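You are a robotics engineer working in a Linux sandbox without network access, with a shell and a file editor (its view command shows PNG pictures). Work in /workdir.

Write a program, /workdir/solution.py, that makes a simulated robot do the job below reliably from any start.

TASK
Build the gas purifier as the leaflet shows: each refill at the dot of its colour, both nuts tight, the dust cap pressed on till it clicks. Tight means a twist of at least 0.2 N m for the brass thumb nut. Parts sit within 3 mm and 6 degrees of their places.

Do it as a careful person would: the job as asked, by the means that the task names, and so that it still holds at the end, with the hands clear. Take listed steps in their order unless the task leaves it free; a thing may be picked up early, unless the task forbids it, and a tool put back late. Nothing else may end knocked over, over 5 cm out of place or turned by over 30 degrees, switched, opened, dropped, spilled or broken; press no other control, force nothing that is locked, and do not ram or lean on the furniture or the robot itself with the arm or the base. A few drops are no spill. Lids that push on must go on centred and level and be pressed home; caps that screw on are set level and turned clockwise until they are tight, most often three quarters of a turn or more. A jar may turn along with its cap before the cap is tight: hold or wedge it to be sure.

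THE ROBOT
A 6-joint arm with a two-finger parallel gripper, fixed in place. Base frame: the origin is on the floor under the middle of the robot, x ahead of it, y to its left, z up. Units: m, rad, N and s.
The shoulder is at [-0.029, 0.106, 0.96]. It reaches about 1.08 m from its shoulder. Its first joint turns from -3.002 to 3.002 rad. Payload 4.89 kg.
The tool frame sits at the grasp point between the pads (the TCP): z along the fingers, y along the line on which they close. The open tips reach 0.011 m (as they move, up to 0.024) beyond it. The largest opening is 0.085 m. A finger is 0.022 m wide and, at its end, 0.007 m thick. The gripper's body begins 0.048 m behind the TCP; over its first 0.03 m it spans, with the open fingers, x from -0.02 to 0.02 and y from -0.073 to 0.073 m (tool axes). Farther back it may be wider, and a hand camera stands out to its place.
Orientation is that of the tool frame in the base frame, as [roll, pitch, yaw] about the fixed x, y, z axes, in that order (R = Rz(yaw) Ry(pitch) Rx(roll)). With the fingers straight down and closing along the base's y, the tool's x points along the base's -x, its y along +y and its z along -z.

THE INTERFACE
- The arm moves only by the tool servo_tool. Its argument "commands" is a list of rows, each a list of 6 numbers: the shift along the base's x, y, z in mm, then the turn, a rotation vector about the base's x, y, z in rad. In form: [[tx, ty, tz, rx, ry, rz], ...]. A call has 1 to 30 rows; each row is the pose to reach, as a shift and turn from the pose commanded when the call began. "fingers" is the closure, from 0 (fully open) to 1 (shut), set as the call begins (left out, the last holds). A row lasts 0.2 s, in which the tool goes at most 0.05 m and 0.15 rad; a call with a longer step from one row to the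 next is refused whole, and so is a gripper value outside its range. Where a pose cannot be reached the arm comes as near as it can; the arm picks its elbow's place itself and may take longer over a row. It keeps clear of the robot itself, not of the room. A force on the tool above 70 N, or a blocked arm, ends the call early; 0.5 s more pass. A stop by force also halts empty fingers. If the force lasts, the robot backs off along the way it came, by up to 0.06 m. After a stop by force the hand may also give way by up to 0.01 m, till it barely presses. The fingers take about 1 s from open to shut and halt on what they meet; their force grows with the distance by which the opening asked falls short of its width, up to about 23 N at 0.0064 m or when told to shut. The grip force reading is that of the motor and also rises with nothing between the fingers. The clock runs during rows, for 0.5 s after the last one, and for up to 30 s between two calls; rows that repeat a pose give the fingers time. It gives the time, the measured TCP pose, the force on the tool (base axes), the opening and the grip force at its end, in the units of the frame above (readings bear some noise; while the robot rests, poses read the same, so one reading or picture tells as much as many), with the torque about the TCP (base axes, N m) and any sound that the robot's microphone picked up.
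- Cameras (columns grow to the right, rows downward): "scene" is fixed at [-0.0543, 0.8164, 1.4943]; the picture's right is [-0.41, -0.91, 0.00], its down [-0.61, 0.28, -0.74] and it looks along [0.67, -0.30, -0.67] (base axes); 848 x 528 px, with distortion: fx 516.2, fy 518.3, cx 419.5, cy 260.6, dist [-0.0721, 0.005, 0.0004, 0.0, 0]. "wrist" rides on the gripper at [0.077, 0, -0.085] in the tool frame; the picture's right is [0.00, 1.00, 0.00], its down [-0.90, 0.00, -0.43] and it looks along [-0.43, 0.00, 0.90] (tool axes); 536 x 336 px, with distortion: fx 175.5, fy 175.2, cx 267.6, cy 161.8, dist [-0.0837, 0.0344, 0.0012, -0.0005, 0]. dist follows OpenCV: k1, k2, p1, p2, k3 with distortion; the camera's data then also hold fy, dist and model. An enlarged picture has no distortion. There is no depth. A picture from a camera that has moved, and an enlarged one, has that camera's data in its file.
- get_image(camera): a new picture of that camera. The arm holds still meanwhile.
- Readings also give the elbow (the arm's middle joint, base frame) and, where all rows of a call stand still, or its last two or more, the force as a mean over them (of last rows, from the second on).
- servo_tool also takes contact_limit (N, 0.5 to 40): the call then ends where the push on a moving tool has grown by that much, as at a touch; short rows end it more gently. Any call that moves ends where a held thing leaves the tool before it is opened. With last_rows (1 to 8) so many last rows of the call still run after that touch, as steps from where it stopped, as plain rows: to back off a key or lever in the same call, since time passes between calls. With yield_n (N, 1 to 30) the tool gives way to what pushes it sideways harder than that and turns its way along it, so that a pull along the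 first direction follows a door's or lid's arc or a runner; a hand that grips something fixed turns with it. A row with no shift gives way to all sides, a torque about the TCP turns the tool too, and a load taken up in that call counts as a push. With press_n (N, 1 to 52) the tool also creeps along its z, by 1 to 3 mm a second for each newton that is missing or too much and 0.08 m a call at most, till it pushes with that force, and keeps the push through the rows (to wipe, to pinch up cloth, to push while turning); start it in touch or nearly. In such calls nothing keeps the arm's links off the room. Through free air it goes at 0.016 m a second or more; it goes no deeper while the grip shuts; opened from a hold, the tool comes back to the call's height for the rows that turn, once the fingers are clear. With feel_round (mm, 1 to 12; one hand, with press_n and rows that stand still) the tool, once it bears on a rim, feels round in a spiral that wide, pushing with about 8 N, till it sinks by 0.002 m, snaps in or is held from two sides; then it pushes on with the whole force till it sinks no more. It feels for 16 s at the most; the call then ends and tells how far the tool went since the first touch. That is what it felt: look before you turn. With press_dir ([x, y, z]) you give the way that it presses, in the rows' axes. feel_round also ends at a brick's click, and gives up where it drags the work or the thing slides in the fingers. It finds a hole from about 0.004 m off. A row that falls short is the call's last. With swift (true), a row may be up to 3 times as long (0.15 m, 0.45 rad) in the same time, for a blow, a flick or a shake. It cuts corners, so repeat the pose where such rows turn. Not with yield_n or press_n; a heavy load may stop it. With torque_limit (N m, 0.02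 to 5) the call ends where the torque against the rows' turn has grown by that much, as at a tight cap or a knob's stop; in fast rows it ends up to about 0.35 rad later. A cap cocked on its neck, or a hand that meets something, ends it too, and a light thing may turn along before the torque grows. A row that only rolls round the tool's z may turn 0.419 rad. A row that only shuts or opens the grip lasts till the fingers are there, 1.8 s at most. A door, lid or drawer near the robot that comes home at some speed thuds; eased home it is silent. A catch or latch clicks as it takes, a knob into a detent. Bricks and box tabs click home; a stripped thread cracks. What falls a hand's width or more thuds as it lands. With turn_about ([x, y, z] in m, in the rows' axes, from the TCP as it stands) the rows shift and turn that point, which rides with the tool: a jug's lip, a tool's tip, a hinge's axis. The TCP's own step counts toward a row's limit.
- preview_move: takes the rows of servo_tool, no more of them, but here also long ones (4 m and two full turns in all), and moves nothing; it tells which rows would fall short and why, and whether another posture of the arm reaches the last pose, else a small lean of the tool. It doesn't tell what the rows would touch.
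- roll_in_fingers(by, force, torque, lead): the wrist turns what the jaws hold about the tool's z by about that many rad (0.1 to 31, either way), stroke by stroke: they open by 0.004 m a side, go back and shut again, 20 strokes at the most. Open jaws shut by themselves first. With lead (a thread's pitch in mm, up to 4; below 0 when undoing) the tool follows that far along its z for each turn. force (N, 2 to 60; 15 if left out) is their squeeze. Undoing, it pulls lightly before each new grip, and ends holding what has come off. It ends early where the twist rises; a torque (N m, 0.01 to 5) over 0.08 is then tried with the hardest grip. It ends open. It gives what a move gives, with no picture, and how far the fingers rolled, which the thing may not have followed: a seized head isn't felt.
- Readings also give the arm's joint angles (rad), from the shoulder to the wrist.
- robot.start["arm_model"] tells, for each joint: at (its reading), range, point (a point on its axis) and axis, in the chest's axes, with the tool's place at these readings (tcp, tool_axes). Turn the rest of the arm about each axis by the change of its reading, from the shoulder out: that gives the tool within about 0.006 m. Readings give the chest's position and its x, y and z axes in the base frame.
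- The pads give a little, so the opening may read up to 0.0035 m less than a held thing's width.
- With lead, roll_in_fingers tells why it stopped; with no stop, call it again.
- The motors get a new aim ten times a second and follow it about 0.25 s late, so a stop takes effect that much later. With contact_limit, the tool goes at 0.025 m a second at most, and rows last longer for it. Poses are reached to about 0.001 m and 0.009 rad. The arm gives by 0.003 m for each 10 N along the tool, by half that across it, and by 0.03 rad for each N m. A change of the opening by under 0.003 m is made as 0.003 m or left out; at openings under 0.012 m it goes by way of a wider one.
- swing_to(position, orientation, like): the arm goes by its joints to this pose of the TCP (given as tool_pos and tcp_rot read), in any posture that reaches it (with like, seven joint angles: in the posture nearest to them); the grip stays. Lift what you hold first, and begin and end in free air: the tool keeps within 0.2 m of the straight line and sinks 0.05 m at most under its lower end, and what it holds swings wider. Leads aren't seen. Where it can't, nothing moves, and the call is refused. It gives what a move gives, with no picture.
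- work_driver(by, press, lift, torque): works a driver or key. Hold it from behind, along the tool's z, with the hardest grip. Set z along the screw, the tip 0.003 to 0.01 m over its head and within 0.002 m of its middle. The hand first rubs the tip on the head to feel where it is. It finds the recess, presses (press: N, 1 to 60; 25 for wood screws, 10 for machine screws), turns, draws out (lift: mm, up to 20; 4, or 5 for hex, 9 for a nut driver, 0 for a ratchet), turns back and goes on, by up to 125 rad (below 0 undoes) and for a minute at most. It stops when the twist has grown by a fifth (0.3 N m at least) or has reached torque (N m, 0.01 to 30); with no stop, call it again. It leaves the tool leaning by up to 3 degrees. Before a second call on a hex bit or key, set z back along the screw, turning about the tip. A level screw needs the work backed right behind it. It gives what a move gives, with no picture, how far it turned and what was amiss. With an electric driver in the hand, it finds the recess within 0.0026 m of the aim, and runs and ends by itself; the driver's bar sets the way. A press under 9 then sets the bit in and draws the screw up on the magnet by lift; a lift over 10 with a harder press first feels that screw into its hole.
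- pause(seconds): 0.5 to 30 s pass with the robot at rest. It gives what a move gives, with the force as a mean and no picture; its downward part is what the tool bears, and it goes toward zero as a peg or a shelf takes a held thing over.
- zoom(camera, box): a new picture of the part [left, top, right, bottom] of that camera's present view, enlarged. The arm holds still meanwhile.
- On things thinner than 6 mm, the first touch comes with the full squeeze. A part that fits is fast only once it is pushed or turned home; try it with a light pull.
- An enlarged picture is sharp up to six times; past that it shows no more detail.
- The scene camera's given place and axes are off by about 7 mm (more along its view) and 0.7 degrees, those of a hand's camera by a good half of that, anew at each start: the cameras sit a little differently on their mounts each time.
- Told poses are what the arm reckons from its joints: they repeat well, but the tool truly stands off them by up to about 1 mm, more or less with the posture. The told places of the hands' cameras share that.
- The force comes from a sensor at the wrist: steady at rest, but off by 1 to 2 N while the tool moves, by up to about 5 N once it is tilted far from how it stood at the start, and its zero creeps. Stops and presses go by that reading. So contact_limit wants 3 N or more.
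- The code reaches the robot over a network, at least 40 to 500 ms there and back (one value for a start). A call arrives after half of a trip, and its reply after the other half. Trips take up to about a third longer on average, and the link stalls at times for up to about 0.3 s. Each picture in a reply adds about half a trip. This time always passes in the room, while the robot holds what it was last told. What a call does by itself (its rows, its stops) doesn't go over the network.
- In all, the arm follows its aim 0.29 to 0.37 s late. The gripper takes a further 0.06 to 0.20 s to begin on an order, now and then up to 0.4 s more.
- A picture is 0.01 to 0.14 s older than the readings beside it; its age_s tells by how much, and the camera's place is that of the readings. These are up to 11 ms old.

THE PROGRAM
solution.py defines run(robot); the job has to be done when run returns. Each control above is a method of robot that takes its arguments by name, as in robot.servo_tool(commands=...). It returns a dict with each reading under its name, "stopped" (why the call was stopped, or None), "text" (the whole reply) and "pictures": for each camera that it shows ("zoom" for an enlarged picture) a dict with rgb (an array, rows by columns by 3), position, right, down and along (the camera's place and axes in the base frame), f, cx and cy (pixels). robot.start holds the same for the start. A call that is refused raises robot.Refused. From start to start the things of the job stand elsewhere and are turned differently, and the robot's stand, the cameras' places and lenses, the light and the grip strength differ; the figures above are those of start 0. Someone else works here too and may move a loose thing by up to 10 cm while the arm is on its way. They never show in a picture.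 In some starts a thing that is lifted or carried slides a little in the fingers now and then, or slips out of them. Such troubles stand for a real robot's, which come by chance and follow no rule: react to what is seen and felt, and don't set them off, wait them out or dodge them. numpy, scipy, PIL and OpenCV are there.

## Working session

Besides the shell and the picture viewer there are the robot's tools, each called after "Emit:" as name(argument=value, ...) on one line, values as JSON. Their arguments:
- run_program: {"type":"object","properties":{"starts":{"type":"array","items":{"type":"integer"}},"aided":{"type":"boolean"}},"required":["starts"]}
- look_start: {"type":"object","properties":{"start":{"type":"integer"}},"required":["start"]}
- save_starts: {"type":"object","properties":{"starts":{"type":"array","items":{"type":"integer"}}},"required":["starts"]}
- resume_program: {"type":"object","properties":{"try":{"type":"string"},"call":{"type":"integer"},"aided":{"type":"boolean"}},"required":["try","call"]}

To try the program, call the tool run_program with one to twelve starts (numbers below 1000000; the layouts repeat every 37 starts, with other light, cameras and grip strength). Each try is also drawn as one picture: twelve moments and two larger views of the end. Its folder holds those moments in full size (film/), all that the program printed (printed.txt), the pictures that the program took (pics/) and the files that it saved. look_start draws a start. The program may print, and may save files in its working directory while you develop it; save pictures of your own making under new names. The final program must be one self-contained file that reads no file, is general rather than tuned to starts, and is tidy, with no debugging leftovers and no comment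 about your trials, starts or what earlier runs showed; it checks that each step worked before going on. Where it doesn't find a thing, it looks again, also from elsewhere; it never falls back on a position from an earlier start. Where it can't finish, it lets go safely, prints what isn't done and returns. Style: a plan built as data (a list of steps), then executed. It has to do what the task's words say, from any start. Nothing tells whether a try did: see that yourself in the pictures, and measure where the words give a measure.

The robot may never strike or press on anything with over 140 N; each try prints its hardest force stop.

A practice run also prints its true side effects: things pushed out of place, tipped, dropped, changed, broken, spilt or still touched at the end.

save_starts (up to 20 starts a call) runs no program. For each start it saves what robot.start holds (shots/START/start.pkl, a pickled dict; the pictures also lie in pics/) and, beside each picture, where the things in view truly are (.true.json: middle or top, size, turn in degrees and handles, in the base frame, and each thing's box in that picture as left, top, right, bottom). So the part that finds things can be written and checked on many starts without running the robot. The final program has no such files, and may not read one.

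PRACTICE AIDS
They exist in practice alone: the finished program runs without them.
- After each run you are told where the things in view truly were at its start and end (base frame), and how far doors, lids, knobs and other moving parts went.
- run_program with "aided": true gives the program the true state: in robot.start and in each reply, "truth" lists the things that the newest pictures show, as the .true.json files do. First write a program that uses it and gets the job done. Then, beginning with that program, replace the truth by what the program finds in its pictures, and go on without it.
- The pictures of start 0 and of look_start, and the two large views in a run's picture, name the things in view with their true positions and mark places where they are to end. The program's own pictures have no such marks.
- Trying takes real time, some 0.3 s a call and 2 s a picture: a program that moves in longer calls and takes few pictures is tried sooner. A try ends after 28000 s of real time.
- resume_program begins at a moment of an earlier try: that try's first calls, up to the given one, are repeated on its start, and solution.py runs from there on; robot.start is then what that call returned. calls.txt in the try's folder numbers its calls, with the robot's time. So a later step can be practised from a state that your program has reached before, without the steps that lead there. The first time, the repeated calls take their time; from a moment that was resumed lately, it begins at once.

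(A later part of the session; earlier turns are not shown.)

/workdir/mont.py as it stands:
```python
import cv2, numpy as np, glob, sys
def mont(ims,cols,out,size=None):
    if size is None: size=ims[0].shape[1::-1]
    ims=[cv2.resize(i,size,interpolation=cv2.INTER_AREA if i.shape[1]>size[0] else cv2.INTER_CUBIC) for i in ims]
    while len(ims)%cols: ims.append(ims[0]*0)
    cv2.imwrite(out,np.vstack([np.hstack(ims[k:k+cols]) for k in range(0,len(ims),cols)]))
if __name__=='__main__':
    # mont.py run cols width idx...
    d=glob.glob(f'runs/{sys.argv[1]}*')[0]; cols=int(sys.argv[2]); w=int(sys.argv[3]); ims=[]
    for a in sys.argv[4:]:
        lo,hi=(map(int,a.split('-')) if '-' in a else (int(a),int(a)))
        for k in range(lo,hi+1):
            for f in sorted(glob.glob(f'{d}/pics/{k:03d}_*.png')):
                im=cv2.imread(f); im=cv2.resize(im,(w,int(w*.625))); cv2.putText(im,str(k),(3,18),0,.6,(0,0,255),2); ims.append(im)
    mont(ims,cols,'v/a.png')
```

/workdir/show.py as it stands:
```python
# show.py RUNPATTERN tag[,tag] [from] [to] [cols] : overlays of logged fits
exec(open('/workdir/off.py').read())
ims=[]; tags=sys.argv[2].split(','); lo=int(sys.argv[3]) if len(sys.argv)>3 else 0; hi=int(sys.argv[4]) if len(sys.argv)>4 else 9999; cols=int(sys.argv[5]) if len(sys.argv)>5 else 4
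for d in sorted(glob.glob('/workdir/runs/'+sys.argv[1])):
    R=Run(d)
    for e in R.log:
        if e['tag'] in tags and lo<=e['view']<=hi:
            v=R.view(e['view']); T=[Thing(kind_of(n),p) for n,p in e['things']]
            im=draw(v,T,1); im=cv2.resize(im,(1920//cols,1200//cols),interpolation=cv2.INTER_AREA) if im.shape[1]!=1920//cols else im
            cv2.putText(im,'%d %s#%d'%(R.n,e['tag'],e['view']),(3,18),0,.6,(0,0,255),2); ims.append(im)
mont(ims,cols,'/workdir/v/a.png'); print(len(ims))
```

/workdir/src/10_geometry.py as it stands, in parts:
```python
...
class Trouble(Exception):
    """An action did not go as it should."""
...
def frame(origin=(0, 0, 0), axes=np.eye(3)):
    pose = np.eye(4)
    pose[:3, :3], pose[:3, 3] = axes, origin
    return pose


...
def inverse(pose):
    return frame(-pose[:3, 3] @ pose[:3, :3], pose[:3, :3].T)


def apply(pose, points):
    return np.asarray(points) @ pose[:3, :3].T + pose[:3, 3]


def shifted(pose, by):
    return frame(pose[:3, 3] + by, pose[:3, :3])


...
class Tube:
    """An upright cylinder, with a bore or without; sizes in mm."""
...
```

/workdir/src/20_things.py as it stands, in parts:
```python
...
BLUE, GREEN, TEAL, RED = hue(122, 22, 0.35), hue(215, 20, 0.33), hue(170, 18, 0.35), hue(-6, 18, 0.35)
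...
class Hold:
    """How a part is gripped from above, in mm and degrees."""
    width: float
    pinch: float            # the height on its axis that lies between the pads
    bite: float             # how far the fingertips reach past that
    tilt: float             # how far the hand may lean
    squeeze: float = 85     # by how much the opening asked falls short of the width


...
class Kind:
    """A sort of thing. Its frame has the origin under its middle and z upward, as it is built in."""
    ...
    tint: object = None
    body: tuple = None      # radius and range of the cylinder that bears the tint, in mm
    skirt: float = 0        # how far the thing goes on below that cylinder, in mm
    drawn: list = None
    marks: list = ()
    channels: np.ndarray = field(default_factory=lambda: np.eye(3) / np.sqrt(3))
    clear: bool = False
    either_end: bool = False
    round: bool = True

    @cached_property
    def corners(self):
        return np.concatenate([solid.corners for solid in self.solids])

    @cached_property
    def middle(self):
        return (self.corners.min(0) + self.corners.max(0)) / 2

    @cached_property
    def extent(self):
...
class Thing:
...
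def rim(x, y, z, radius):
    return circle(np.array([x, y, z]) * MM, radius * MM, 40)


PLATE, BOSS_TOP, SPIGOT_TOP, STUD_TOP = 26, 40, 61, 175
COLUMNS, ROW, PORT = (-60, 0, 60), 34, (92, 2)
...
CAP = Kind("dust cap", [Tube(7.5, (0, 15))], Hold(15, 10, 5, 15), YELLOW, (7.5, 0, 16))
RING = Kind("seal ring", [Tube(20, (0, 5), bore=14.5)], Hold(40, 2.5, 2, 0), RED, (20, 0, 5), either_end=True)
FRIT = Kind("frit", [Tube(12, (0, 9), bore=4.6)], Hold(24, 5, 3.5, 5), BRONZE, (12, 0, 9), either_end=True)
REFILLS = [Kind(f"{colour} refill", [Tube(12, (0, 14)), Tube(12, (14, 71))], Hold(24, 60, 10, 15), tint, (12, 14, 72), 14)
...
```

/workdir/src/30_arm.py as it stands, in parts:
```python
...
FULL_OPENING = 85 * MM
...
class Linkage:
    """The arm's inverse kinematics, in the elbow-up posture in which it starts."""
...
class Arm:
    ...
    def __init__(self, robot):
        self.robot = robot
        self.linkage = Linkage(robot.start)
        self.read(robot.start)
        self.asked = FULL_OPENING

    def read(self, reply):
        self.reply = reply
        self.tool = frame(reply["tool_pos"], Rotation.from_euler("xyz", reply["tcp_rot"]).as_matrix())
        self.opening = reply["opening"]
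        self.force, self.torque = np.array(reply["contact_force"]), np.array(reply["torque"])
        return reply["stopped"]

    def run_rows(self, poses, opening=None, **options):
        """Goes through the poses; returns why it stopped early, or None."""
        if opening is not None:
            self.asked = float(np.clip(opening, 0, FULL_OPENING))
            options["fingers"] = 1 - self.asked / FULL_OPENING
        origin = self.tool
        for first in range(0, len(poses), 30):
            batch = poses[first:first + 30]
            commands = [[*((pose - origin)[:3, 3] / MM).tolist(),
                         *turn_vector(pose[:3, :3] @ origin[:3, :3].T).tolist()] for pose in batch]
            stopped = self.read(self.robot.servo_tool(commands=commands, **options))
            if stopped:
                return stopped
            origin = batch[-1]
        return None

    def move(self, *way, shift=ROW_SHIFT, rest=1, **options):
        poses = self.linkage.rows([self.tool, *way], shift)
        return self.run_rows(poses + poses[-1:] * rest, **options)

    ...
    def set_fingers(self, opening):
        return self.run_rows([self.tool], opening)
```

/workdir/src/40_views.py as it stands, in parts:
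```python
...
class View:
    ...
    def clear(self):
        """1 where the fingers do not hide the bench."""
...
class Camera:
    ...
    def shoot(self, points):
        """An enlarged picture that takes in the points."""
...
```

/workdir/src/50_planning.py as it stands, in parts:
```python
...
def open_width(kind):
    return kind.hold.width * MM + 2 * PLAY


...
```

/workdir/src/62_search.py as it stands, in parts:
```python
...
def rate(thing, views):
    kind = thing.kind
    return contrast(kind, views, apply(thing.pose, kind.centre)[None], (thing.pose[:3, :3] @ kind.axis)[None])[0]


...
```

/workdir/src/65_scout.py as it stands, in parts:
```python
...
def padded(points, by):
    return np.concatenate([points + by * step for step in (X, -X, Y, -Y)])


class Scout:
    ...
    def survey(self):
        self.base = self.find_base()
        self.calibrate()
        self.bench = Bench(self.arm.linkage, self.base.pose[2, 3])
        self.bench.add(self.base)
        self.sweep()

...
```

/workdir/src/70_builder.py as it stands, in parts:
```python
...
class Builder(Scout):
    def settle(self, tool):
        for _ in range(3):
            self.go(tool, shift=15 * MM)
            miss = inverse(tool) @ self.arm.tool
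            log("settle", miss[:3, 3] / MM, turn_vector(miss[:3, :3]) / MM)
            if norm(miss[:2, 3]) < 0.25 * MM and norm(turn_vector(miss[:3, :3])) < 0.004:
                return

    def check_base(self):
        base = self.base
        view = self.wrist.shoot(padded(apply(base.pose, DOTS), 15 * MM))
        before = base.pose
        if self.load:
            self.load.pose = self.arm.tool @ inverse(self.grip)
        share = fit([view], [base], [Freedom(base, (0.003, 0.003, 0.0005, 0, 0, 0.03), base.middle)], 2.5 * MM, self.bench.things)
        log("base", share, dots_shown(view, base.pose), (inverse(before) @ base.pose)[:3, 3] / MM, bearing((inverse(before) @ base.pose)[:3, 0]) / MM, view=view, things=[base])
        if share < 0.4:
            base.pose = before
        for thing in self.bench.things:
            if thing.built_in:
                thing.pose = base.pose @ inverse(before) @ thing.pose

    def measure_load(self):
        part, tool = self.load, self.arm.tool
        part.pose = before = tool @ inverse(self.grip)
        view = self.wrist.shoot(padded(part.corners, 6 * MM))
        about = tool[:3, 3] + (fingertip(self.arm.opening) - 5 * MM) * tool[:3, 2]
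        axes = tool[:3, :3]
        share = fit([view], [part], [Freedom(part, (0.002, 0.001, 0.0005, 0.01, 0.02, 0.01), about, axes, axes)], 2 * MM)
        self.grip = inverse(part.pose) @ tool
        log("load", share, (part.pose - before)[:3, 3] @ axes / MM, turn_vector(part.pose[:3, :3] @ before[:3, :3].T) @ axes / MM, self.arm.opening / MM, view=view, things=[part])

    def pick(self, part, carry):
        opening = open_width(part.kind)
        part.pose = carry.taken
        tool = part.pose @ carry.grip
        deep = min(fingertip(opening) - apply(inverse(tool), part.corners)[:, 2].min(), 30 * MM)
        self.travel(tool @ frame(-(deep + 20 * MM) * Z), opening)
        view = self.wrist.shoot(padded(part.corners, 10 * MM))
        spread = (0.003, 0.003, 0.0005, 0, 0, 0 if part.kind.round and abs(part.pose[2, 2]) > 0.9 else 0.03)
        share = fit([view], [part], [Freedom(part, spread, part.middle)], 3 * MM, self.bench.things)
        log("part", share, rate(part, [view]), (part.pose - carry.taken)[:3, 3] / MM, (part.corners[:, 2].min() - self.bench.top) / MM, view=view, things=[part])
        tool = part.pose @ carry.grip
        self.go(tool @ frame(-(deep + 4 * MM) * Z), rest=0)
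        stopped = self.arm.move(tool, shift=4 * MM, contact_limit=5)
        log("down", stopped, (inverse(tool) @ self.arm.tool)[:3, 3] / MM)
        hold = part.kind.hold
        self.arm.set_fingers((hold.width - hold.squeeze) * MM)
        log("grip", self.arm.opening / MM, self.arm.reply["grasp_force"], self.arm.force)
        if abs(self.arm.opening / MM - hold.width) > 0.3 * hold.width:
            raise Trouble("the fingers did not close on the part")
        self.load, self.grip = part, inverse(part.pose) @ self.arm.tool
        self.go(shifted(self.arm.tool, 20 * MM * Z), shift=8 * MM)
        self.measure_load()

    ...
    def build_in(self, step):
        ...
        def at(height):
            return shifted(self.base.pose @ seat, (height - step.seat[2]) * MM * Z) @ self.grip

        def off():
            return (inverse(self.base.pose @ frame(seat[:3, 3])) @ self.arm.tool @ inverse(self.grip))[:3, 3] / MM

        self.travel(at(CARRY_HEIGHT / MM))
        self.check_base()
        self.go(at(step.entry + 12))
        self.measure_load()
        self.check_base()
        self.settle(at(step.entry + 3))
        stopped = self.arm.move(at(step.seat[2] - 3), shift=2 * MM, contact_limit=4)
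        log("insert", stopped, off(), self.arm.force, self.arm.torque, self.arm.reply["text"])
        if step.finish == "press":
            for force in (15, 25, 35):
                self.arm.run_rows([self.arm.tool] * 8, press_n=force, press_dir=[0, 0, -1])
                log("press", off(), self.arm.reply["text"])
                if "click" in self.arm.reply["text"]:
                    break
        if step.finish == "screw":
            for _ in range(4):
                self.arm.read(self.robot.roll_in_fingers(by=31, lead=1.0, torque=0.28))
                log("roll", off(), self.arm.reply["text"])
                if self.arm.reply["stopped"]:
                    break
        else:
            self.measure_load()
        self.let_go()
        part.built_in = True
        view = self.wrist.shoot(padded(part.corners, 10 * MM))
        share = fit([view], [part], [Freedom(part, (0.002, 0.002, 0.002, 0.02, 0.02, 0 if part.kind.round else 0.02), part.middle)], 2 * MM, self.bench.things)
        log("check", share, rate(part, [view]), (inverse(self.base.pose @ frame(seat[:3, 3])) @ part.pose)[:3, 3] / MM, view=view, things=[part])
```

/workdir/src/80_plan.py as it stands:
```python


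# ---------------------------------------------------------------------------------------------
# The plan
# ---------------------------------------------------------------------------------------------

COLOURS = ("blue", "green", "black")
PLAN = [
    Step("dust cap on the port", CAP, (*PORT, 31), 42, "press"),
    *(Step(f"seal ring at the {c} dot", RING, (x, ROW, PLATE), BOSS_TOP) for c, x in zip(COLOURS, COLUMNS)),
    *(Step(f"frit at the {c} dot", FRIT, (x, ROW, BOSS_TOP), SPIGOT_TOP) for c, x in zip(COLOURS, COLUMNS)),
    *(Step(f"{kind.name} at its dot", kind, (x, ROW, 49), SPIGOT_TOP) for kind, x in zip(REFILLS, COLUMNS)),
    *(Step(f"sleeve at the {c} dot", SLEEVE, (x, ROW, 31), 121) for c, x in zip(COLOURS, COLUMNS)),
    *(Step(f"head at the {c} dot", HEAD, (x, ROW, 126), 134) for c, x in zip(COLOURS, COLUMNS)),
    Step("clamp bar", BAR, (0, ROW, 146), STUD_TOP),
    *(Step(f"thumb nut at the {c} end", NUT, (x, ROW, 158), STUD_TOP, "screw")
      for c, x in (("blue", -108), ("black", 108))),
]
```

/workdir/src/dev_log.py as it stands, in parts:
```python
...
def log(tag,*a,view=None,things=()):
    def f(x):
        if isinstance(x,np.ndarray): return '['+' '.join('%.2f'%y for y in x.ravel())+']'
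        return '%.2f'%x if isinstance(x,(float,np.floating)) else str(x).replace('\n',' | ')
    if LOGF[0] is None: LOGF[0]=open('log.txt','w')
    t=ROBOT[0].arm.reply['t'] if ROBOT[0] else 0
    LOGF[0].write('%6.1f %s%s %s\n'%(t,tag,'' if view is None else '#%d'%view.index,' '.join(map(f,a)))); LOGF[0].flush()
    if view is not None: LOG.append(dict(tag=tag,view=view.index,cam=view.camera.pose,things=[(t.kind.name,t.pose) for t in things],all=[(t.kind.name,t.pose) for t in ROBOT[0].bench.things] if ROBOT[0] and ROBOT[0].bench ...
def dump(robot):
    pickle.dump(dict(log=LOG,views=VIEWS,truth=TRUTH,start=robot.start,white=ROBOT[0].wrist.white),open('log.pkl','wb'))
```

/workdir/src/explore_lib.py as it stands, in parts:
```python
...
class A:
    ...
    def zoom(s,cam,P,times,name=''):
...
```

View /workdir/v/a.png

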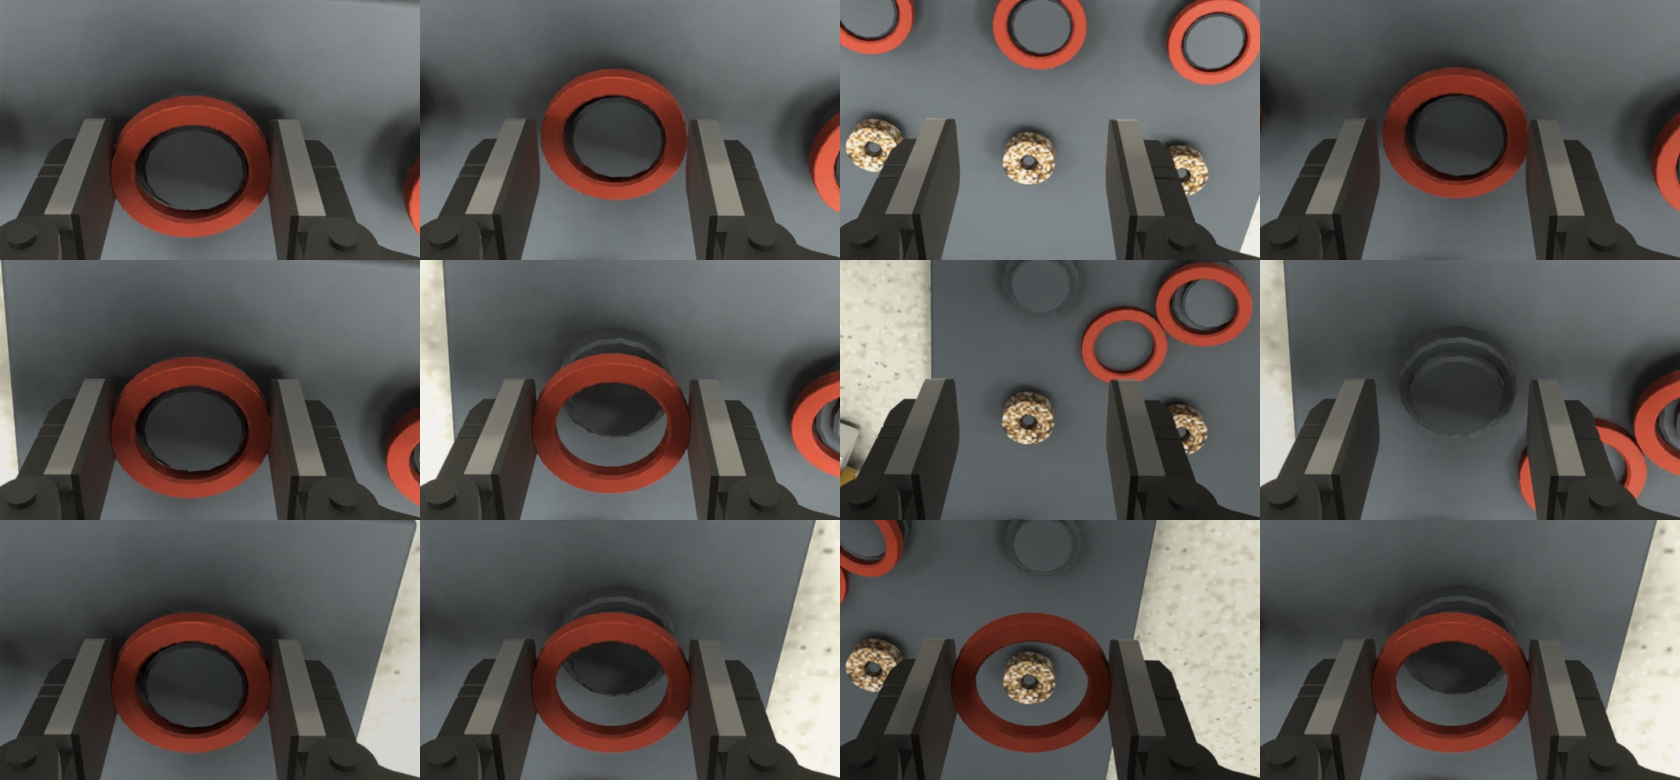

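```bash
cd /workdir && cat > solution.py <<'EOF'
import numpy as np
def run(robot):
    def sv(rows,**k): return robot.servo_tool(commands=rows,**k)
    def pic(): robot.zoom(camera='wrist',box=[198,140,338,228])
    R=[robot.start]
    def to(xy,z,n=3,**k):
        p=np.array(R[0]['tool_pos']); d=(np.array([*xy,z])-p)*1000
        R[0]=r=sv([list(d*(i+1)/n)+[0,0,0] for i in range(n)]+[list(d)+[0,0,0]],**k); return r
    f=lambda r:'z%.1f %.1f/%.1fN%s'%(r['tool_pos'][2]*1000,r['opening']*1000,r['grasp_force'],' LEFT' if r['stopped'] else '')
    p=np.array(robot.start['tool_pos'][:2]); d=np.array([.0528,-.0532]); z=.7828
    for v in ('fast','light','fast'):
      for xy in (p,p+d,p-d):
        to(xy,.81,4); to(xy,z); a=R[0]=sv([[0]*6]*2,fingers=0 if 0 else (1 if v=='fast' else 1-39.4/85)); out=[f(a)]
        out.append(f(to(xy,z+.02,1 if v=='fast' else 3)))
        if v=='light': R[0]=sv([[0]*6]*2,fingers=1); out.append(f(R[0]))
        out.append(f(to(xy,z+.03,1))); pic()
        out.append(f(to(xy,.7955,3))); R[0]=sv([[0]*6]*2,fingers=1-50/85); to(xy,.81); pic()
        print(v,' | '.join(out))
EOF
```

```text
(no output)
```

Emit:
resume_program(try="012_start2", call=81, aided=true)

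```text
start 2: the program ran to its end; ended at 278 s after 93 calls; force stops 0; side effects: none; picture: runs/020_start2/film.png
truly, at the start (base frame, m): purifier base middle [0.656, 0.51, 0.838], turned -65.0 degrees; red seal ring middle [0.331, 0.699, 0.768], turned -45.0 degrees; bronze frit middle [0.38, 0.749, 0.768], turned -45.0 degrees; blue moisture refill middle [0.55, 0.706, 0.794], turned -45.0 degrees; clear sleeve middle [0.98, 0.431, 0.801], turned -121.0 degrees; sleeve head middle [0.802, 0.398, 0.772], turned -118.0 degrees; red seal ring middle [0.384, 0.646, 0.768], turned -45.0 degrees; bronze frit middle [0.433, 0.695, 0.768], turned -45.0 degrees; green oxygen refill middle [0.468, 0.822, 0.794], turned -36.0 degrees; clear sleeve middle [0.806, 0.541, 0.801], turned 76.0 degrees; sleeve head middle [0.859, 0.308, 0.772], turned -45.0 degrees; red seal ring middle [0.437, 0.593, 0.768], turned -45.0 degrees; bronze frit middle [0.486, 0.642, 0.768], turned -45.0 degrees; black hydrocarbon refill middle [0.509, 0.778, 0.794], turned 168.0 degrees; clear sleeve middle [0.936, 0.32, 0.809], turned -101.0 degrees; sleeve head middle [0.912, 0.255, 0.772], turned -45.0 degrees
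truly, at the end (base frame, m): purifier base middle [0.656, 0.51, 0.838], turned -65.0 degrees; red seal ring middle [0.377, 0.696, 0.76], turned -103.0 degrees; bronze frit middle [0.373, 0.754, 0.77], turned -42.0 degrees; clear sleeve middle [0.98, 0.431, 0.801], turned -121.0 degrees; sleeve head middle [0.802, 0.398, 0.772], turned -118.0 degrees; red seal ring middle [0.381, 0.647, 0.769], turned -49.0 degrees; green oxygen refill middle [0.464, 0.82, 0.794], turned -35.0 degrees; clear sleeve middle [0.806, 0.541, 0.801], turned 76.0 degrees; sleeve head middle [0.859, 0.308, 0.772], turned -45.0 degrees; red seal ring middle [0.426, 0.595, 0.768], turned -50.0 degrees; bronze frit middle [0.482, 0.64, 0.768], turned -40.0 degrees; black hydrocarbon refill middle [0.505, 0.776, 0.794], turned 169.0 degrees; clear sleeve middle [0.936, 0.32, 0.809], turned -101.0 degrees; sleeve head middle [0.912, 0.255, 0.772], turned -45.0 degrees; teal clamp bar middle [0.754, 0.206, 0.767], turned -58.0 degrees; brass thumb nut middle [0.76, 0.315, 0.765], turned -45.0 degrees
fast z782.9 39.6/40.5N | z804.0 18.7/40.7N | z812.7 18.7/40.7N | z794.4 18.7/41.1N
fast z783.2 39.6/39.9N | z802.5 18.5/36.8N | z812.9 18.0/35.9N | z798.2 0.0/29.3N LEFT
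fast z782.6 39.6/39.9N | z802.5 18.5/39.3N | z812.9 18.5/39.2N | z798.1 18.5/38.8N
light z782.7 39.1/0.0N | z802.0 39.1/0.2N | z802.0 0.0/31.5N | z813.6 0.0/31.3N | z795.1 0.0/30.7N
light z784.9 39.6/1.9N | z800.9 39.1/0.0N | z800.8 0.0/29.5N | z813.2 0.0/28.9N | z798.9 0.0/29.5N
light z783.2 39.6/1.1N | z802.7 39.6/0.8N | z802.7 0.0/29.4N | z812.6 0.0/29.5N | z798.1 0.0/31.0N
fast z782.7 39.1/39.4N | z802.6 1.9/1.3N LEFT | z812.7 0.0/29.3N | z797.8 0.0/29.8N
fast z784.8 36.7/40.6N | z800.1 33.1/41.1N | z813.2 30.0/40.4N | z801.3 9.6/40.7N
fast z784.1 39.6/41.2N | z801.5 39.6/40.5N | z812.9 39.6/40.7N | z818.8 5.3/38.9N
```

```bash
cd /workdir && python3 - <<'EOF'
import cv2,glob
from mont import mont
F=sorted(glob.glob('runs/020_start2/pics/*zoom.png'))
mont([cv2.imread(f) for f in F],6,'v/a.png',(330,205))
EOF
```

```text
(no output)
```

View /workdir/v/a.png

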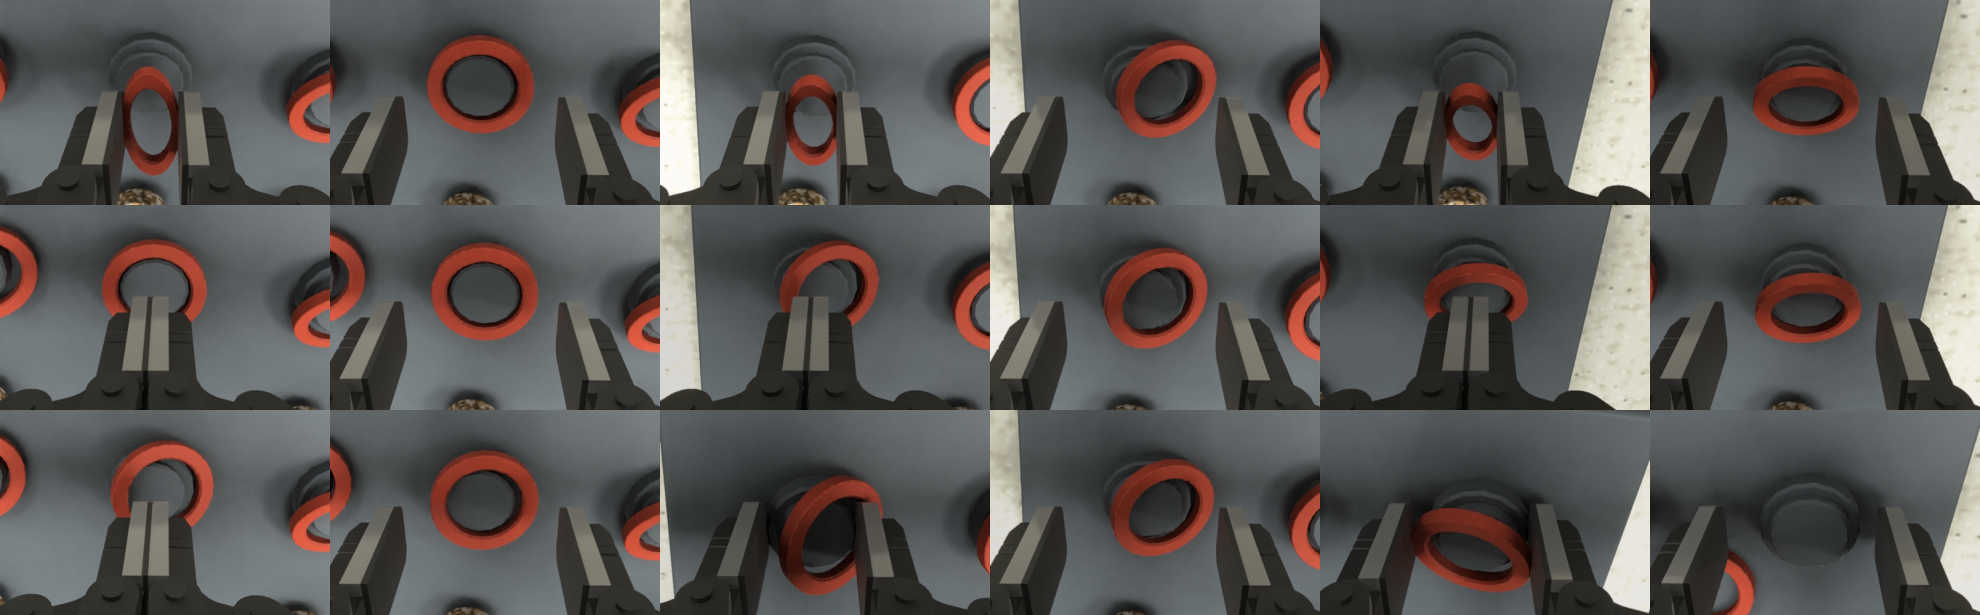

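```bash
cd /workdir && cat > solution.py <<'EOF'
import numpy as np
def run(robot):
    def sv(rows,**k): R[0]=robot.servo_tool(commands=rows,**k); return R[0]
    def pic(): robot.zoom(camera='wrist',box=[198,140,338,228])
    R=[robot.start]
    def to(xy,z,n=3,**k):
        p=np.array(R[0]['tool_pos']); d=(np.array([*xy,z])-p)*1000
        return sv([list(d*(i+1)/n)+[0,0,0] for i in range(n)]+[list(d)+[0,0,0]],**k)
    fing=lambda w: sv([[0]*6]*2,fingers=1-w/85)
    f=lambda r:'z%.1f %.1f/%.1fN%s'%(r['tool_pos'][2]*1000,r['opening']*1000,r['grasp_force'],' LEFT' if r['stopped'] else '')
    A,B,C,F=(.3667,.6421),(.4169,.5863),(.3166,.6979),(.4181,.6376)
    o=[f(to(A,.7845)),f(fing(39.2)),f(to(A,.812,5)),f(to(F,.812,4)),f(to(F,.783,4)),f(fing(50)),f(to(F,.783))]; pic()
    o+=[f(fing(0))]; pic(); o+=[f(to(F,.7845))]; pic(); o+=[f(to(F,.7865))]; pic(); o+=[f(to(F,.795))]; pic(); o+=[f(to(F,.785)),f(fing(50)),f(to(F,.812))]; pic()
    print(' | '.join(o))
    for P in B,C:
        to(P,.812); o=[f(to(P,.7815)),f(fing(39.2)),f(to(P,.798,5))]; pic(); o+=[f(fing(0))]; pic(); o+=[f(to(P,.7955)),f(fing(50)),f(to(P,.812))]; pic()
        print(' | '.join(o))
EOF
```

```text
(no output)
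```

Emit:
resume_program(try="012_start0", call=81, aided=true)

```text
start 0: the program ran to its end; ended at 197 s after 42 calls; force stops 0; side effects: none; picture: runs/021_start0/film.png
truly, at the start (base frame, m): purifier base middle [0.662, 0.518, 0.838], turned 160.0 degrees; red seal ring middle [0.316, 0.699, 0.768], turned -48.0 degrees; bronze frit middle [0.368, 0.745, 0.768], turned -48.0 degrees; blue moisture refill middle [0.569, 0.732, 0.794], turned -38.0 degrees; clear sleeve middle [0.893, 0.386, 0.809], turned 33.0 degrees; sleeve head middle [0.779, 0.374, 0.772], turned 81.0 degrees; red seal ring middle [0.366, 0.643, 0.768], turned -48.0 degrees; bronze frit middle [0.418, 0.689, 0.768], turned -48.0 degrees; green oxygen refill middle [0.494, 0.809, 0.794], turned -31.0 degrees; clear sleeve middle [0.989, 0.42, 0.801], turned 163.0 degrees; sleeve head middle [0.859, 0.308, 0.772], turned -45.0 degrees; red seal ring middle [0.416, 0.587, 0.768], turned -48.0 degrees; bronze frit middle [0.468, 0.634, 0.768], turned -48.0 degrees; black hydrocarbon refill middle [0.517, 0.755, 0.794], turned 144.0 degrees; clear sleeve middle [0.929, 0.48, 0.801], turned -27.0 degrees; sleeve head middle [0.912, 0.255, 0.772], turned -45.0 degrees
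truly, at the end (base frame, m): purifier base middle [0.662, 0.518, 0.838], turned 160.0 degrees; red seal ring middle [0.317, 0.698, 0.768], turned -49.0 degrees; bronze frit middle [0.368, 0.745, 0.768], turned -48.0 degrees; blue moisture refill middle [0.569, 0.732, 0.794], turned -38.0 degrees; clear sleeve middle [0.893, 0.386, 0.809], turned 33.0 degrees; sleeve head middle [0.779, 0.374, 0.772], turned 81.0 degrees; red seal ring middle [0.419, 0.637, 0.76], turned -51.0 degrees; bronze frit middle [0.418, 0.689, 0.768], turned -48.0 degrees; green oxygen refill middle [0.494, 0.809, 0.794], turned -31.0 degrees; clear sleeve middle [0.989, 0.42, 0.801], turned 163.0 degrees; sleeve head middle [0.859, 0.308, 0.772], turned -45.0 degrees; red seal ring middle [0.416, 0.587, 0.768], turned -50.0 degrees; bronze frit middle [0.468, 0.634, 0.768], turned -48.0 degrees; black hydrocarbon refill middle [0.517, 0.755, 0.794], turned 144.0 degrees; clear sleeve middle [0.929, 0.48, 0.801], turned -27.0 degrees; sleeve head middle [0.912, 0.255, 0.772], turned -45.0 degrees
z784.0 49.9/0.0N | z784.0 39.8/0.5N | z812.5 39.8/0.5N | z811.6 39.8/0.1N | z783.4 39.8/0.8N | z783.4 50.3/0.2N | z783.6 50.3/0.0N | z784.1 19.1/23.2N | z784.1 19.1/23.0N | z786.2 19.1/22.7N | z794.4 19.1/22.5N | z785.7 19.1/22.8N | z785.7 50.3/0.2N | z811.2 50.3/0.0N
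z781.8 50.3/0.0N | z781.8 39.4/0.1N | z797.1 39.8/0.1N | z797.6 0.0/18.0N | z795.8 0.0/18.2N | z795.8 50.3/0.1N | z812.0 50.3/0.0N
z781.7 50.3/0.2N | z781.7 39.8/0.1N | z797.8 39.8/0.1N | z797.8 0.0/18.5N | z795.4 0.0/18.5N | z795.4 50.3/0.0N | z811.7 50.3/0.0N
```

```bash
cd /workdir && cat > mz.py <<'EOF'
import cv2,glob,sys
from mont import mont
F=sorted(glob.glob('/workdir/runs/%s*/pics/*zoom.png'%sys.argv[1])); c=int(sys.argv[2]); w=int(sys.argv[3]) if len(sys.argv)>3 else 1980//c
mont([cv2.imread(f) for f in F],c,'/workdir/v/a.png',(w,int(w*.62)))
EOF
python3 mz.py 021 6
```

```text
(no output)
```

View /workdir/v/a.png

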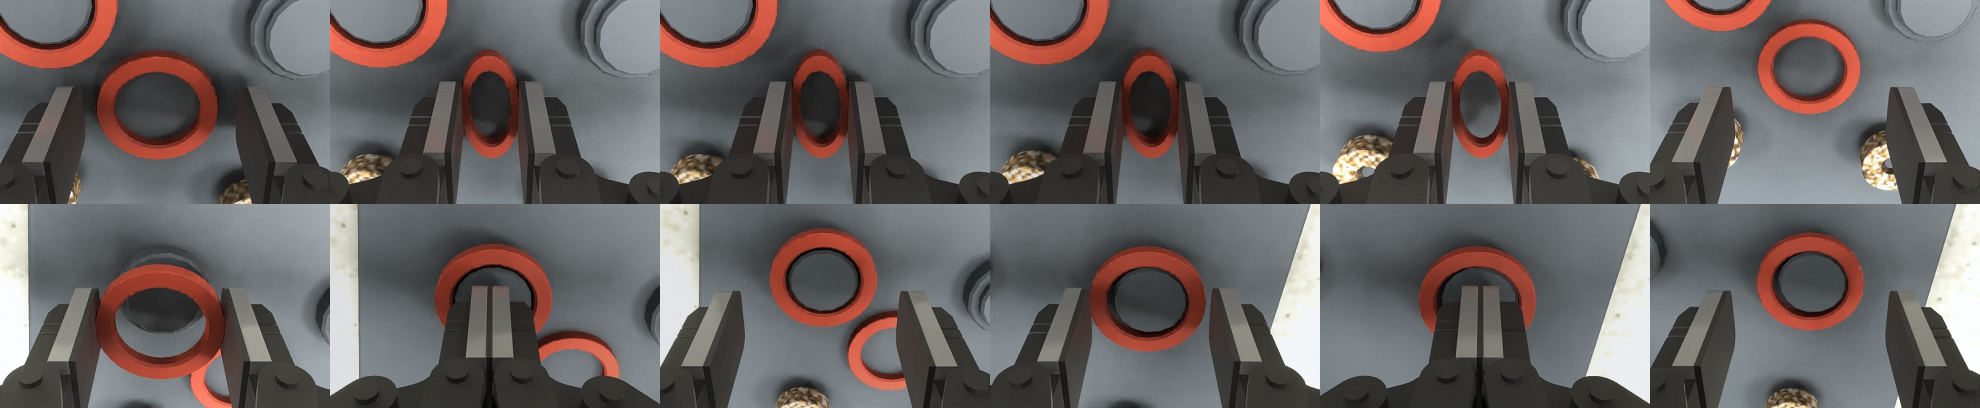

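```bash
cd /workdir && cat > solution.py <<'EOF'
import numpy as np
def run(robot):
    def sv(rows,**k): R[0]=robot.servo_tool(commands=rows,**k); return R[0]
    def pic(): robot.zoom(camera='wrist',box=[198,140,338,228])
    R=[robot.start]
    def to(xy,z,n=3,**k):
        p=np.array(R[0]['tool_pos']); d=(np.array([*xy,z])-p)*1000
        return sv([list(d*(i+1)/n)+[0,0,0] for i in range(n)]+[list(d)+[0,0,0]],**k)
    fing=lambda w: sv([[0]*6]*2,fingers=1-w/85)
    f=lambda r:'z%.1f %.1f/%.1fN%s'%(r['tool_pos'][2]*1000,r['opening']*1000,r['grasp_force'],' LEFT' if r['stopped'] else '')
    A,B,C=(.3667,.6421),(.4169,.5863),(.3166,.6979)
    for P,z in (A,.7937),(B,.7945),(C,.7953),(A,.7945),(B,.7937),(C,.793):
        to(P,.812); o=[f(to(P,.7889)),f(fing(0)),f(to(P,z,2)),f(sv([[0]*6]*2))]; pic(); o+=[f(to(P,.812,4))]; pic(); o+=[f(to(P,.7955)),f(fing(50)),f(to(P,.812))]; pic()
        print(' | '.join(o))
EOF
```

```text
(no output)
```

Emit:
resume_program(try="012_start0", call=81, aided=true)

```text
start 0: the program crashed; ended at 217 s after 61 calls; force stops 0; side effects: none; picture: runs/022_start0/film.png
truly, at the start (base frame, m): purifier base middle [0.662, 0.518, 0.838], turned 160.0 degrees; red seal ring middle [0.316, 0.699, 0.768], turned -48.0 degrees; bronze frit middle [0.368, 0.745, 0.768], turned -48.0 degrees; blue moisture refill middle [0.569, 0.732, 0.794], turned -38.0 degrees; clear sleeve middle [0.893, 0.386, 0.809], turned 33.0 degrees; sleeve head middle [0.779, 0.374, 0.772], turned 81.0 degrees; red seal ring middle [0.366, 0.643, 0.768], turned -48.0 degrees; bronze frit middle [0.418, 0.689, 0.768], turned -48.0 degrees; green oxygen refill middle [0.494, 0.809, 0.794], turned -31.0 degrees; clear sleeve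 middle [0.989, 0.42, 0.801], turned 163.0 degrees; sleeve head middle [0.859, 0.308, 0.772], turned -45.0 degrees; red seal ring middle [0.416, 0.587, 0.768], turned -48.0 degrees; bronze frit middle [0.468, 0.634, 0.768], turned -48.0 degrees; black hydrocarbon refill middle [0.517, 0.755, 0.794], turned 144.0 degrees; clear sleeve middle [0.929, 0.48, 0.801], turned -27.0 degrees; sleeve head middle [0.912, 0.255, 0.772], turned -45.0 degrees
truly, at the end (base frame, m): purifier base middle [0.662, 0.518, 0.838], turned 160.0 degrees; red seal ring middle [0.316, 0.698, 0.768], turned -52.0 degrees; bronze frit middle [0.369, 0.744, 0.768], turned -48.0 degrees; blue moisture refill middle [0.593, 0.759, 0.766], turned -46.0 degrees; clear sleeve middle [0.893, 0.386, 0.809], turned 33.0 degrees; red seal ring middle [0.372, 0.639, 0.768], turned -56.0 degrees; bronze frit middle [0.418, 0.688, 0.768], turned -48.0 degrees; green oxygen refill middle [0.494, 0.807, 0.794], turned -31.0 degrees; clear sleeve middle [0.989, 0.42, 0.801], turned 163.0 degrees; sleeve head middle [0.859, 0.308, 0.772], turned -45.0 degrees; red seal ring middle [0.416, 0.585, 0.768], turned -54.0 degrees; bronze frit middle [0.468, 0.632, 0.768], turned -48.0 degrees; black hydrocarbon refill middle [0.517, 0.753, 0.794], turned 144.0 degrees; clear sleeve middle [0.929, 0.48, 0.801], turned -27.0 degrees; sleeve head middle [0.912, 0.255, 0.772], turned -45.0 degrees; brass thumb nut middle [0.76, 0.315, 0.765], turned -45.0 degrees
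z788.9 49.9/0.0N | z789.2 39.8/22.5N | z794.5 18.7/22.5N | z794.5 18.7/22.8N | z811.4 18.7/22.7N | z795.7 18.7/23.5N | z795.7 49.9/0.0N | z812.0 49.9/0.1N
z788.9 49.9/0.1N | z789.0 39.8/22.7N | z794.3 19.1/22.9N | z794.5 19.1/22.9N | z811.6 19.1/22.8N | z796.0 19.1/22.2N | z796.1 49.9/0.1N | z811.8 49.9/0.1N
z789.3 49.9/0.1N | z789.6 39.4/22.1N | z796.1 18.7/22.6N | z796.1 18.7/22.9N | z811.1 18.7/22.7N | z796.0 18.7/22.4N | z795.1 49.9/0.1N | z812.5 49.9/0.0N
z789.4 49.9/0.0N | z789.8 26.1/23.0N | z792.4 26.1/22.5N | z792.5 26.1/23.0N | z812.1 26.1/23.0N | z795.4 26.1/23.0N | z796.2 49.9/0.1N | z812.5 49.9/0.1N
z788.6 49.5/0.0N | z788.7 38.6/22.4N | z792.2 33.1/21.3N | z792.4 33.1/20.8N | z813.3 0.0/17.4N LEFT | z795.6 0.0/17.5N | z795.6 50.3/0.1N | z811.3 50.3/0.0N
Traceback (most recent call last):
  File "solution.py", line 13, in run
    to(P,.812); o=[f(to(P,.7889)),f(fing(0)),f(to(P,z,2)),f(sv([[0]*6]*2))]; pic(); o+=[f(to(P,.812,4))]; pic(); o+=[f(to(P,.7955)),f(fing(50)),f(to(P,.812))]; pic()
    ~~^^^^^^^^
  File "solution.py", line 8, in to
    return sv([list(d*(i+1)/n)+[0,0,0] for i in range(n)]+[list(d)+[0,0,0]],**k)
  File "solution.py", line 3, in sv
    def sv(rows,**k): R[0]=robot.servo_tool(commands=rows,**k); return R[0]
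                           ~~~~~~~~~~~~~~~~^^^^^^^^^^^^^^^^^^^
Refused: row 2 steps farther than a row can; nothing moved
```

```bash
cd /workdir && python3 mz.py 022 6
```

```text
(no output)
```

View /workdir/v/a.png

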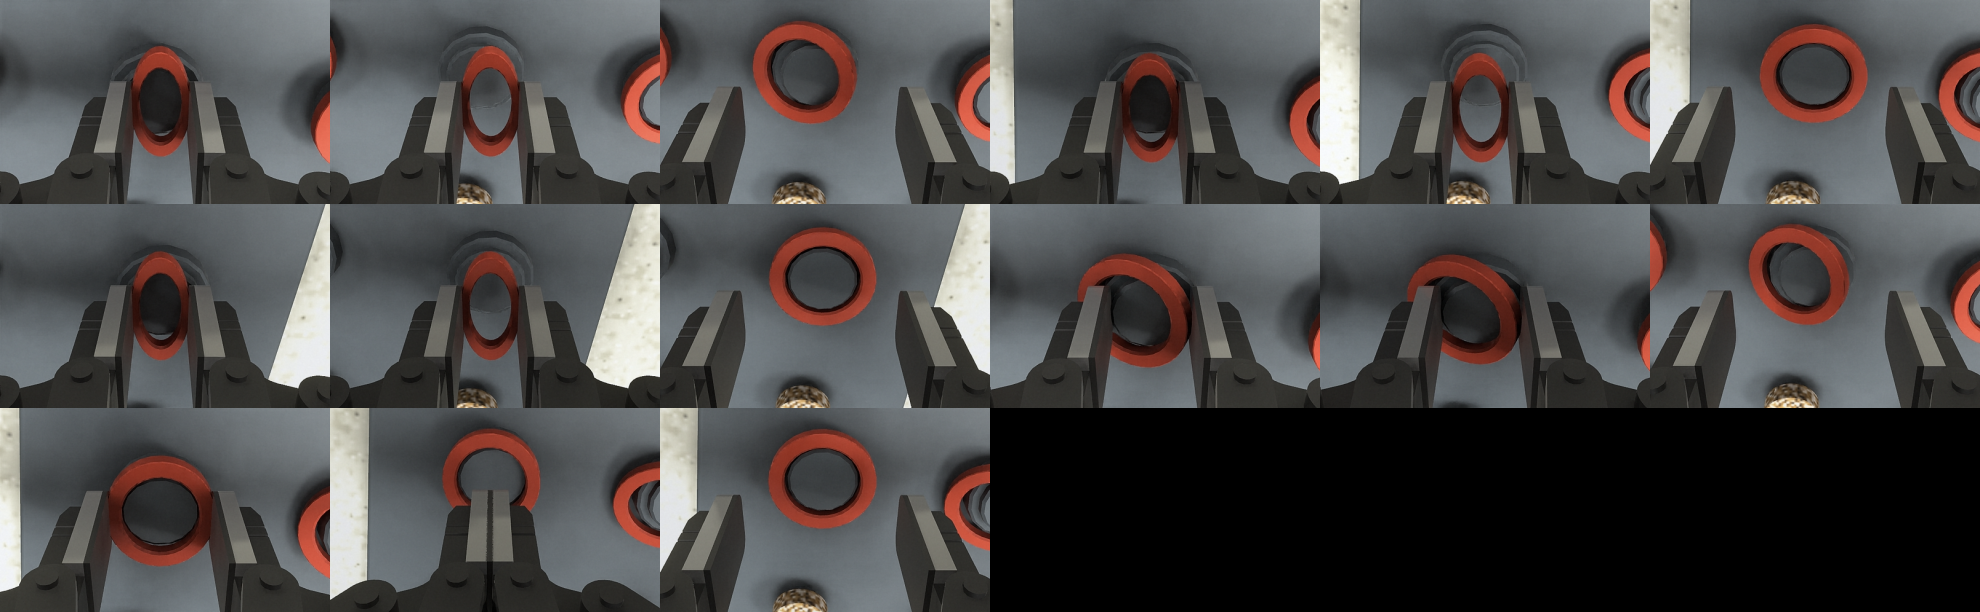

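```bash
cd /workdir
python3 - <<'EOF'
p='src/20_things.py'; s=open(p).read()
s=s.replace('''    tilt: float             # how far the hand may lean
    squeeze: float = 85     # by how much the opening asked falls short of the width
''','''    tilt: float             # how far the hand may lean
''')
s=s.replace('''    round: bool = True

''','''    round: bool = True
    squashed: "Kind" = None     # what a soft thing looks like in the shut fingers

''',1)
s=s.replace('''RING = Kind("seal ring", [Tube(20, (0, 5), bore=14.5)], Hold(40, 2.5, 2, 0), RED, (20, 0, 5), either_end=True)
''','''OVAL = Kind("squashed ring", [Tube(20, (0, 4.5), bore=14.5)], Hold(19, 2.5, 2.5, 0), drawn=[],
            marks=[tuple(part * [1, 0.48, 1] for part in rim(0, 0, 5, radius)) for radius in (20, 14.5)])
RING = Kind("seal ring", [Tube(20, (0, 5), bore=14.5)], Hold(40, 2.5, 1, 0), RED, (20, 0, 5),
            either_end=True, squashed=OVAL)
''')
open(p,'w').write(s)
p='src/30_arm.py'; s=open(p).read()
s=s.replace('''        self.linkage = Linkage(robot.start)
        self.read(robot.start)
        self.asked = FULL_OPENING
''','''        self.linkage = Linkage(robot.start)
        self.sounds = []
        self.read(robot.start)
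''')
s=s.replace('''        return reply["stopped"]
''','''        self.sounds += [text for text in reply["text"].splitlines() if text.startswith("heard")]
        if "heard" in reply["text"]: log("heard", self.sounds[-1])
        return reply["stopped"]
''')
s=s.replace('''            self.asked = float(np.clip(opening, 0, FULL_OPENING))
            options["fingers"] = 1 - self.asked / FULL_OPENING
''','''            options["fingers"] = float(np.clip(1 - opening / FULL_OPENING, 0, 1))
''')
open(p,'w').write(s)
p='src/70_builder.py'; s=open(p).read()
a=s.index("    def settle"); b=s.index("    def check_base"); s=s[:a]+s[b:]
s=s.replace('''        part, tool = self.load, self.arm.tool
        part.pose = before = tool @ inverse(self.grip)
''','''        tool = self.arm.tool
        before = tool @ inverse(self.grip)
        part = Thing(self.load.kind.squashed or self.load.kind, before)
''')
s=s.replace('''        self.arm.set_fingers((hold.width - hold.squeeze) * MM)
        log("grip", self.arm.opening / MM, self.arm.reply["grasp_force"], self.arm.force)
        if abs(self.arm.opening / MM - hold.width) > 0.3 * hold.width:
            raise Trouble("the fingers did not close on the part")
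''','''        if part.kind.squashed:
            self.arm.set_fingers((hold.width - 2.7) * MM)
            log("pinch", self.arm.opening / MM, self.arm.reply["grasp_force"], self.arm.force)
            if self.arm.opening > (hold.width - 1.5) * MM:
                self.arm.move(shifted(tool, 4.8 * MM * Z))
                log("raise", (self.arm.tool - tool)[:3, 3] / MM, self.arm.opening / MM, self.arm.reply["grasp_force"], self.arm.force)
                part.pose = shifted(part.pose, 3.8 * MM * Z)
            hold = part.kind.squashed.hold
        self.arm.set_fingers(0)
        log("grip", self.arm.opening / MM, self.arm.reply["grasp_force"], self.arm.force)
        if abs(self.arm.opening / MM - hold.width) > 2:
            raise Trouble("the fingers did not close on the part")
''')
s=s.replace('''        self.settle(at(step.entry + 3))
        stopped = self.arm.move(at(step.seat[2] - 3), shift=2 * MM, contact_limit=4)
        log("insert", stopped, off(), self.arm.force, self.arm.torque, self.arm.reply["text"])
        if step.finish == "press":
            for force in (15, 25, 35):
                self.arm.run_rows([self.arm.tool] * 8, press_n=force, press_dir=[0, 0, -1])
                log("press", off(), self.arm.reply["text"])
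                if "click" in self.arm.reply["text"]:
                    break
''','''        self.go(at(step.entry + 3), shift=5 * MM)
        log("entry", off())
        self.arm.sounds.clear()
        stopped = self.arm.move(at((step.entry if step.finish == "spring" else step.seat[2]) - 3), shift=2 * MM, contact_limit=4)
        log("insert", stopped and stopped[:18], off(), self.arm.force, self.arm.torque)
        if step.finish == "lay" and off()[2] > 2:
            self.arm.run_rows([self.arm.tool] * 8, press_n=8, press_dir=[0, 0, -1], feel_round=2)
            log("feel", off(), self.arm.reply["text"].split("chest axes")[1][50:])
            self.arm.move(at(step.seat[2] - 3), shift=2 * MM, contact_limit=4)
            log("insert", off(), self.arm.force, self.arm.torque)
        if step.finish == "press":
            for force in (14, 19):
                if not self.arm.sounds:
                    self.arm.run_rows([self.arm.tool] * 6, press_n=force, press_dir=[0, 0, -1])
                    log("press", off())
        if step.finish == "spring":
            self.arm.set_fingers(41 * MM)
            log("sprung", self.arm.opening / MM, view=self.wrist.shoot(padded(apply(self.base.pose @ seat, RING.corners), 20 * MM)))
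            stopped = self.arm.move(at(step.seat[2] + 1), shift=4 * MM, contact_limit=4)
            log("guide", stopped and stopped[:18], off(), self.arm.force)
''')
s=s.replace('''                log("roll", off(), self.arm.reply["text"])
                if self.arm.reply["stopped"]:
                    break
        else:
            self.measure_load()
''','''                log("roll", off(), self.arm.reply["stopped"], self.arm.reply["text"].split("chest axes")[1][50:], self.arm.torque)
                if "twist" in self.arm.reply["text"]:
                    break
        elif step.finish == "lay":
            self.measure_load()
''')
s=s.replace('''        part.built_in = True
''','''        part.built_in = True
        part.pose = self.base.pose @ seat
''')
s=s.replace('''part.middle)], 2 * MM, self.bench.things)
        log("check", share, rate(part, [view]), (inverse(self.base.pose @ frame(seat[:3, 3])) @ part.pose)[:3, 3] / MM, view=view, things=[part])
''','''part.middle)], 2 * MM, self.bench.things)
        log("check", share, rate(part, [view]), (inverse(self.base.pose @ frame(seat[:3, 3])) @ part.pose)[:3, 3] / MM, view=view, things=[part])
''')
open(p,'w').write(s)
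p='src/80_plan.py'; s=open(p).read()
s=s.replace("(x, ROW, PLATE), BOSS_TOP)",'(x, ROW, PLATE), BOSS_TOP, "spring")')
open(p,'w').write(s)
EOF
cat > src/dev_run.py <<'EOF'

def run(robot):
    import traceback
    B=ROBOT[0]=Builder(robot)
    try:
        B.survey(); fails=0
        for step in PLAN:
            log('STEP',step.title)
            try: B.build_in(step)
            except Trouble as e:
                log('TROUBLE',e); fails+=1; B.load=None; B.arm.set_fingers(open_width(step.kind)); B.arm.move(shifted(B.arm.tool,.05*Z))
                if fails>2: break
    except Exception as e:
        traceback.print_exc(); log('ERROR',repr(e))
    dump(robot)
EOF
./build.sh src/dev_log.py src/dev_run.py; cat > lg.sh <<'EOF'
#!/bin/bash
# lg.sh RUNPATTERN [egrep pattern]
for d in /workdir/runs/$1; do echo "== $(basename $d)"; grep -v -E " (near|far|round|calview)#" $d/log.txt | grep -E "${2:-.}" | sed 's/np.float64//g' | cut -c1-${3:-230}; done
EOF
chmod +x lg.sh
```

```text
(no output)
```

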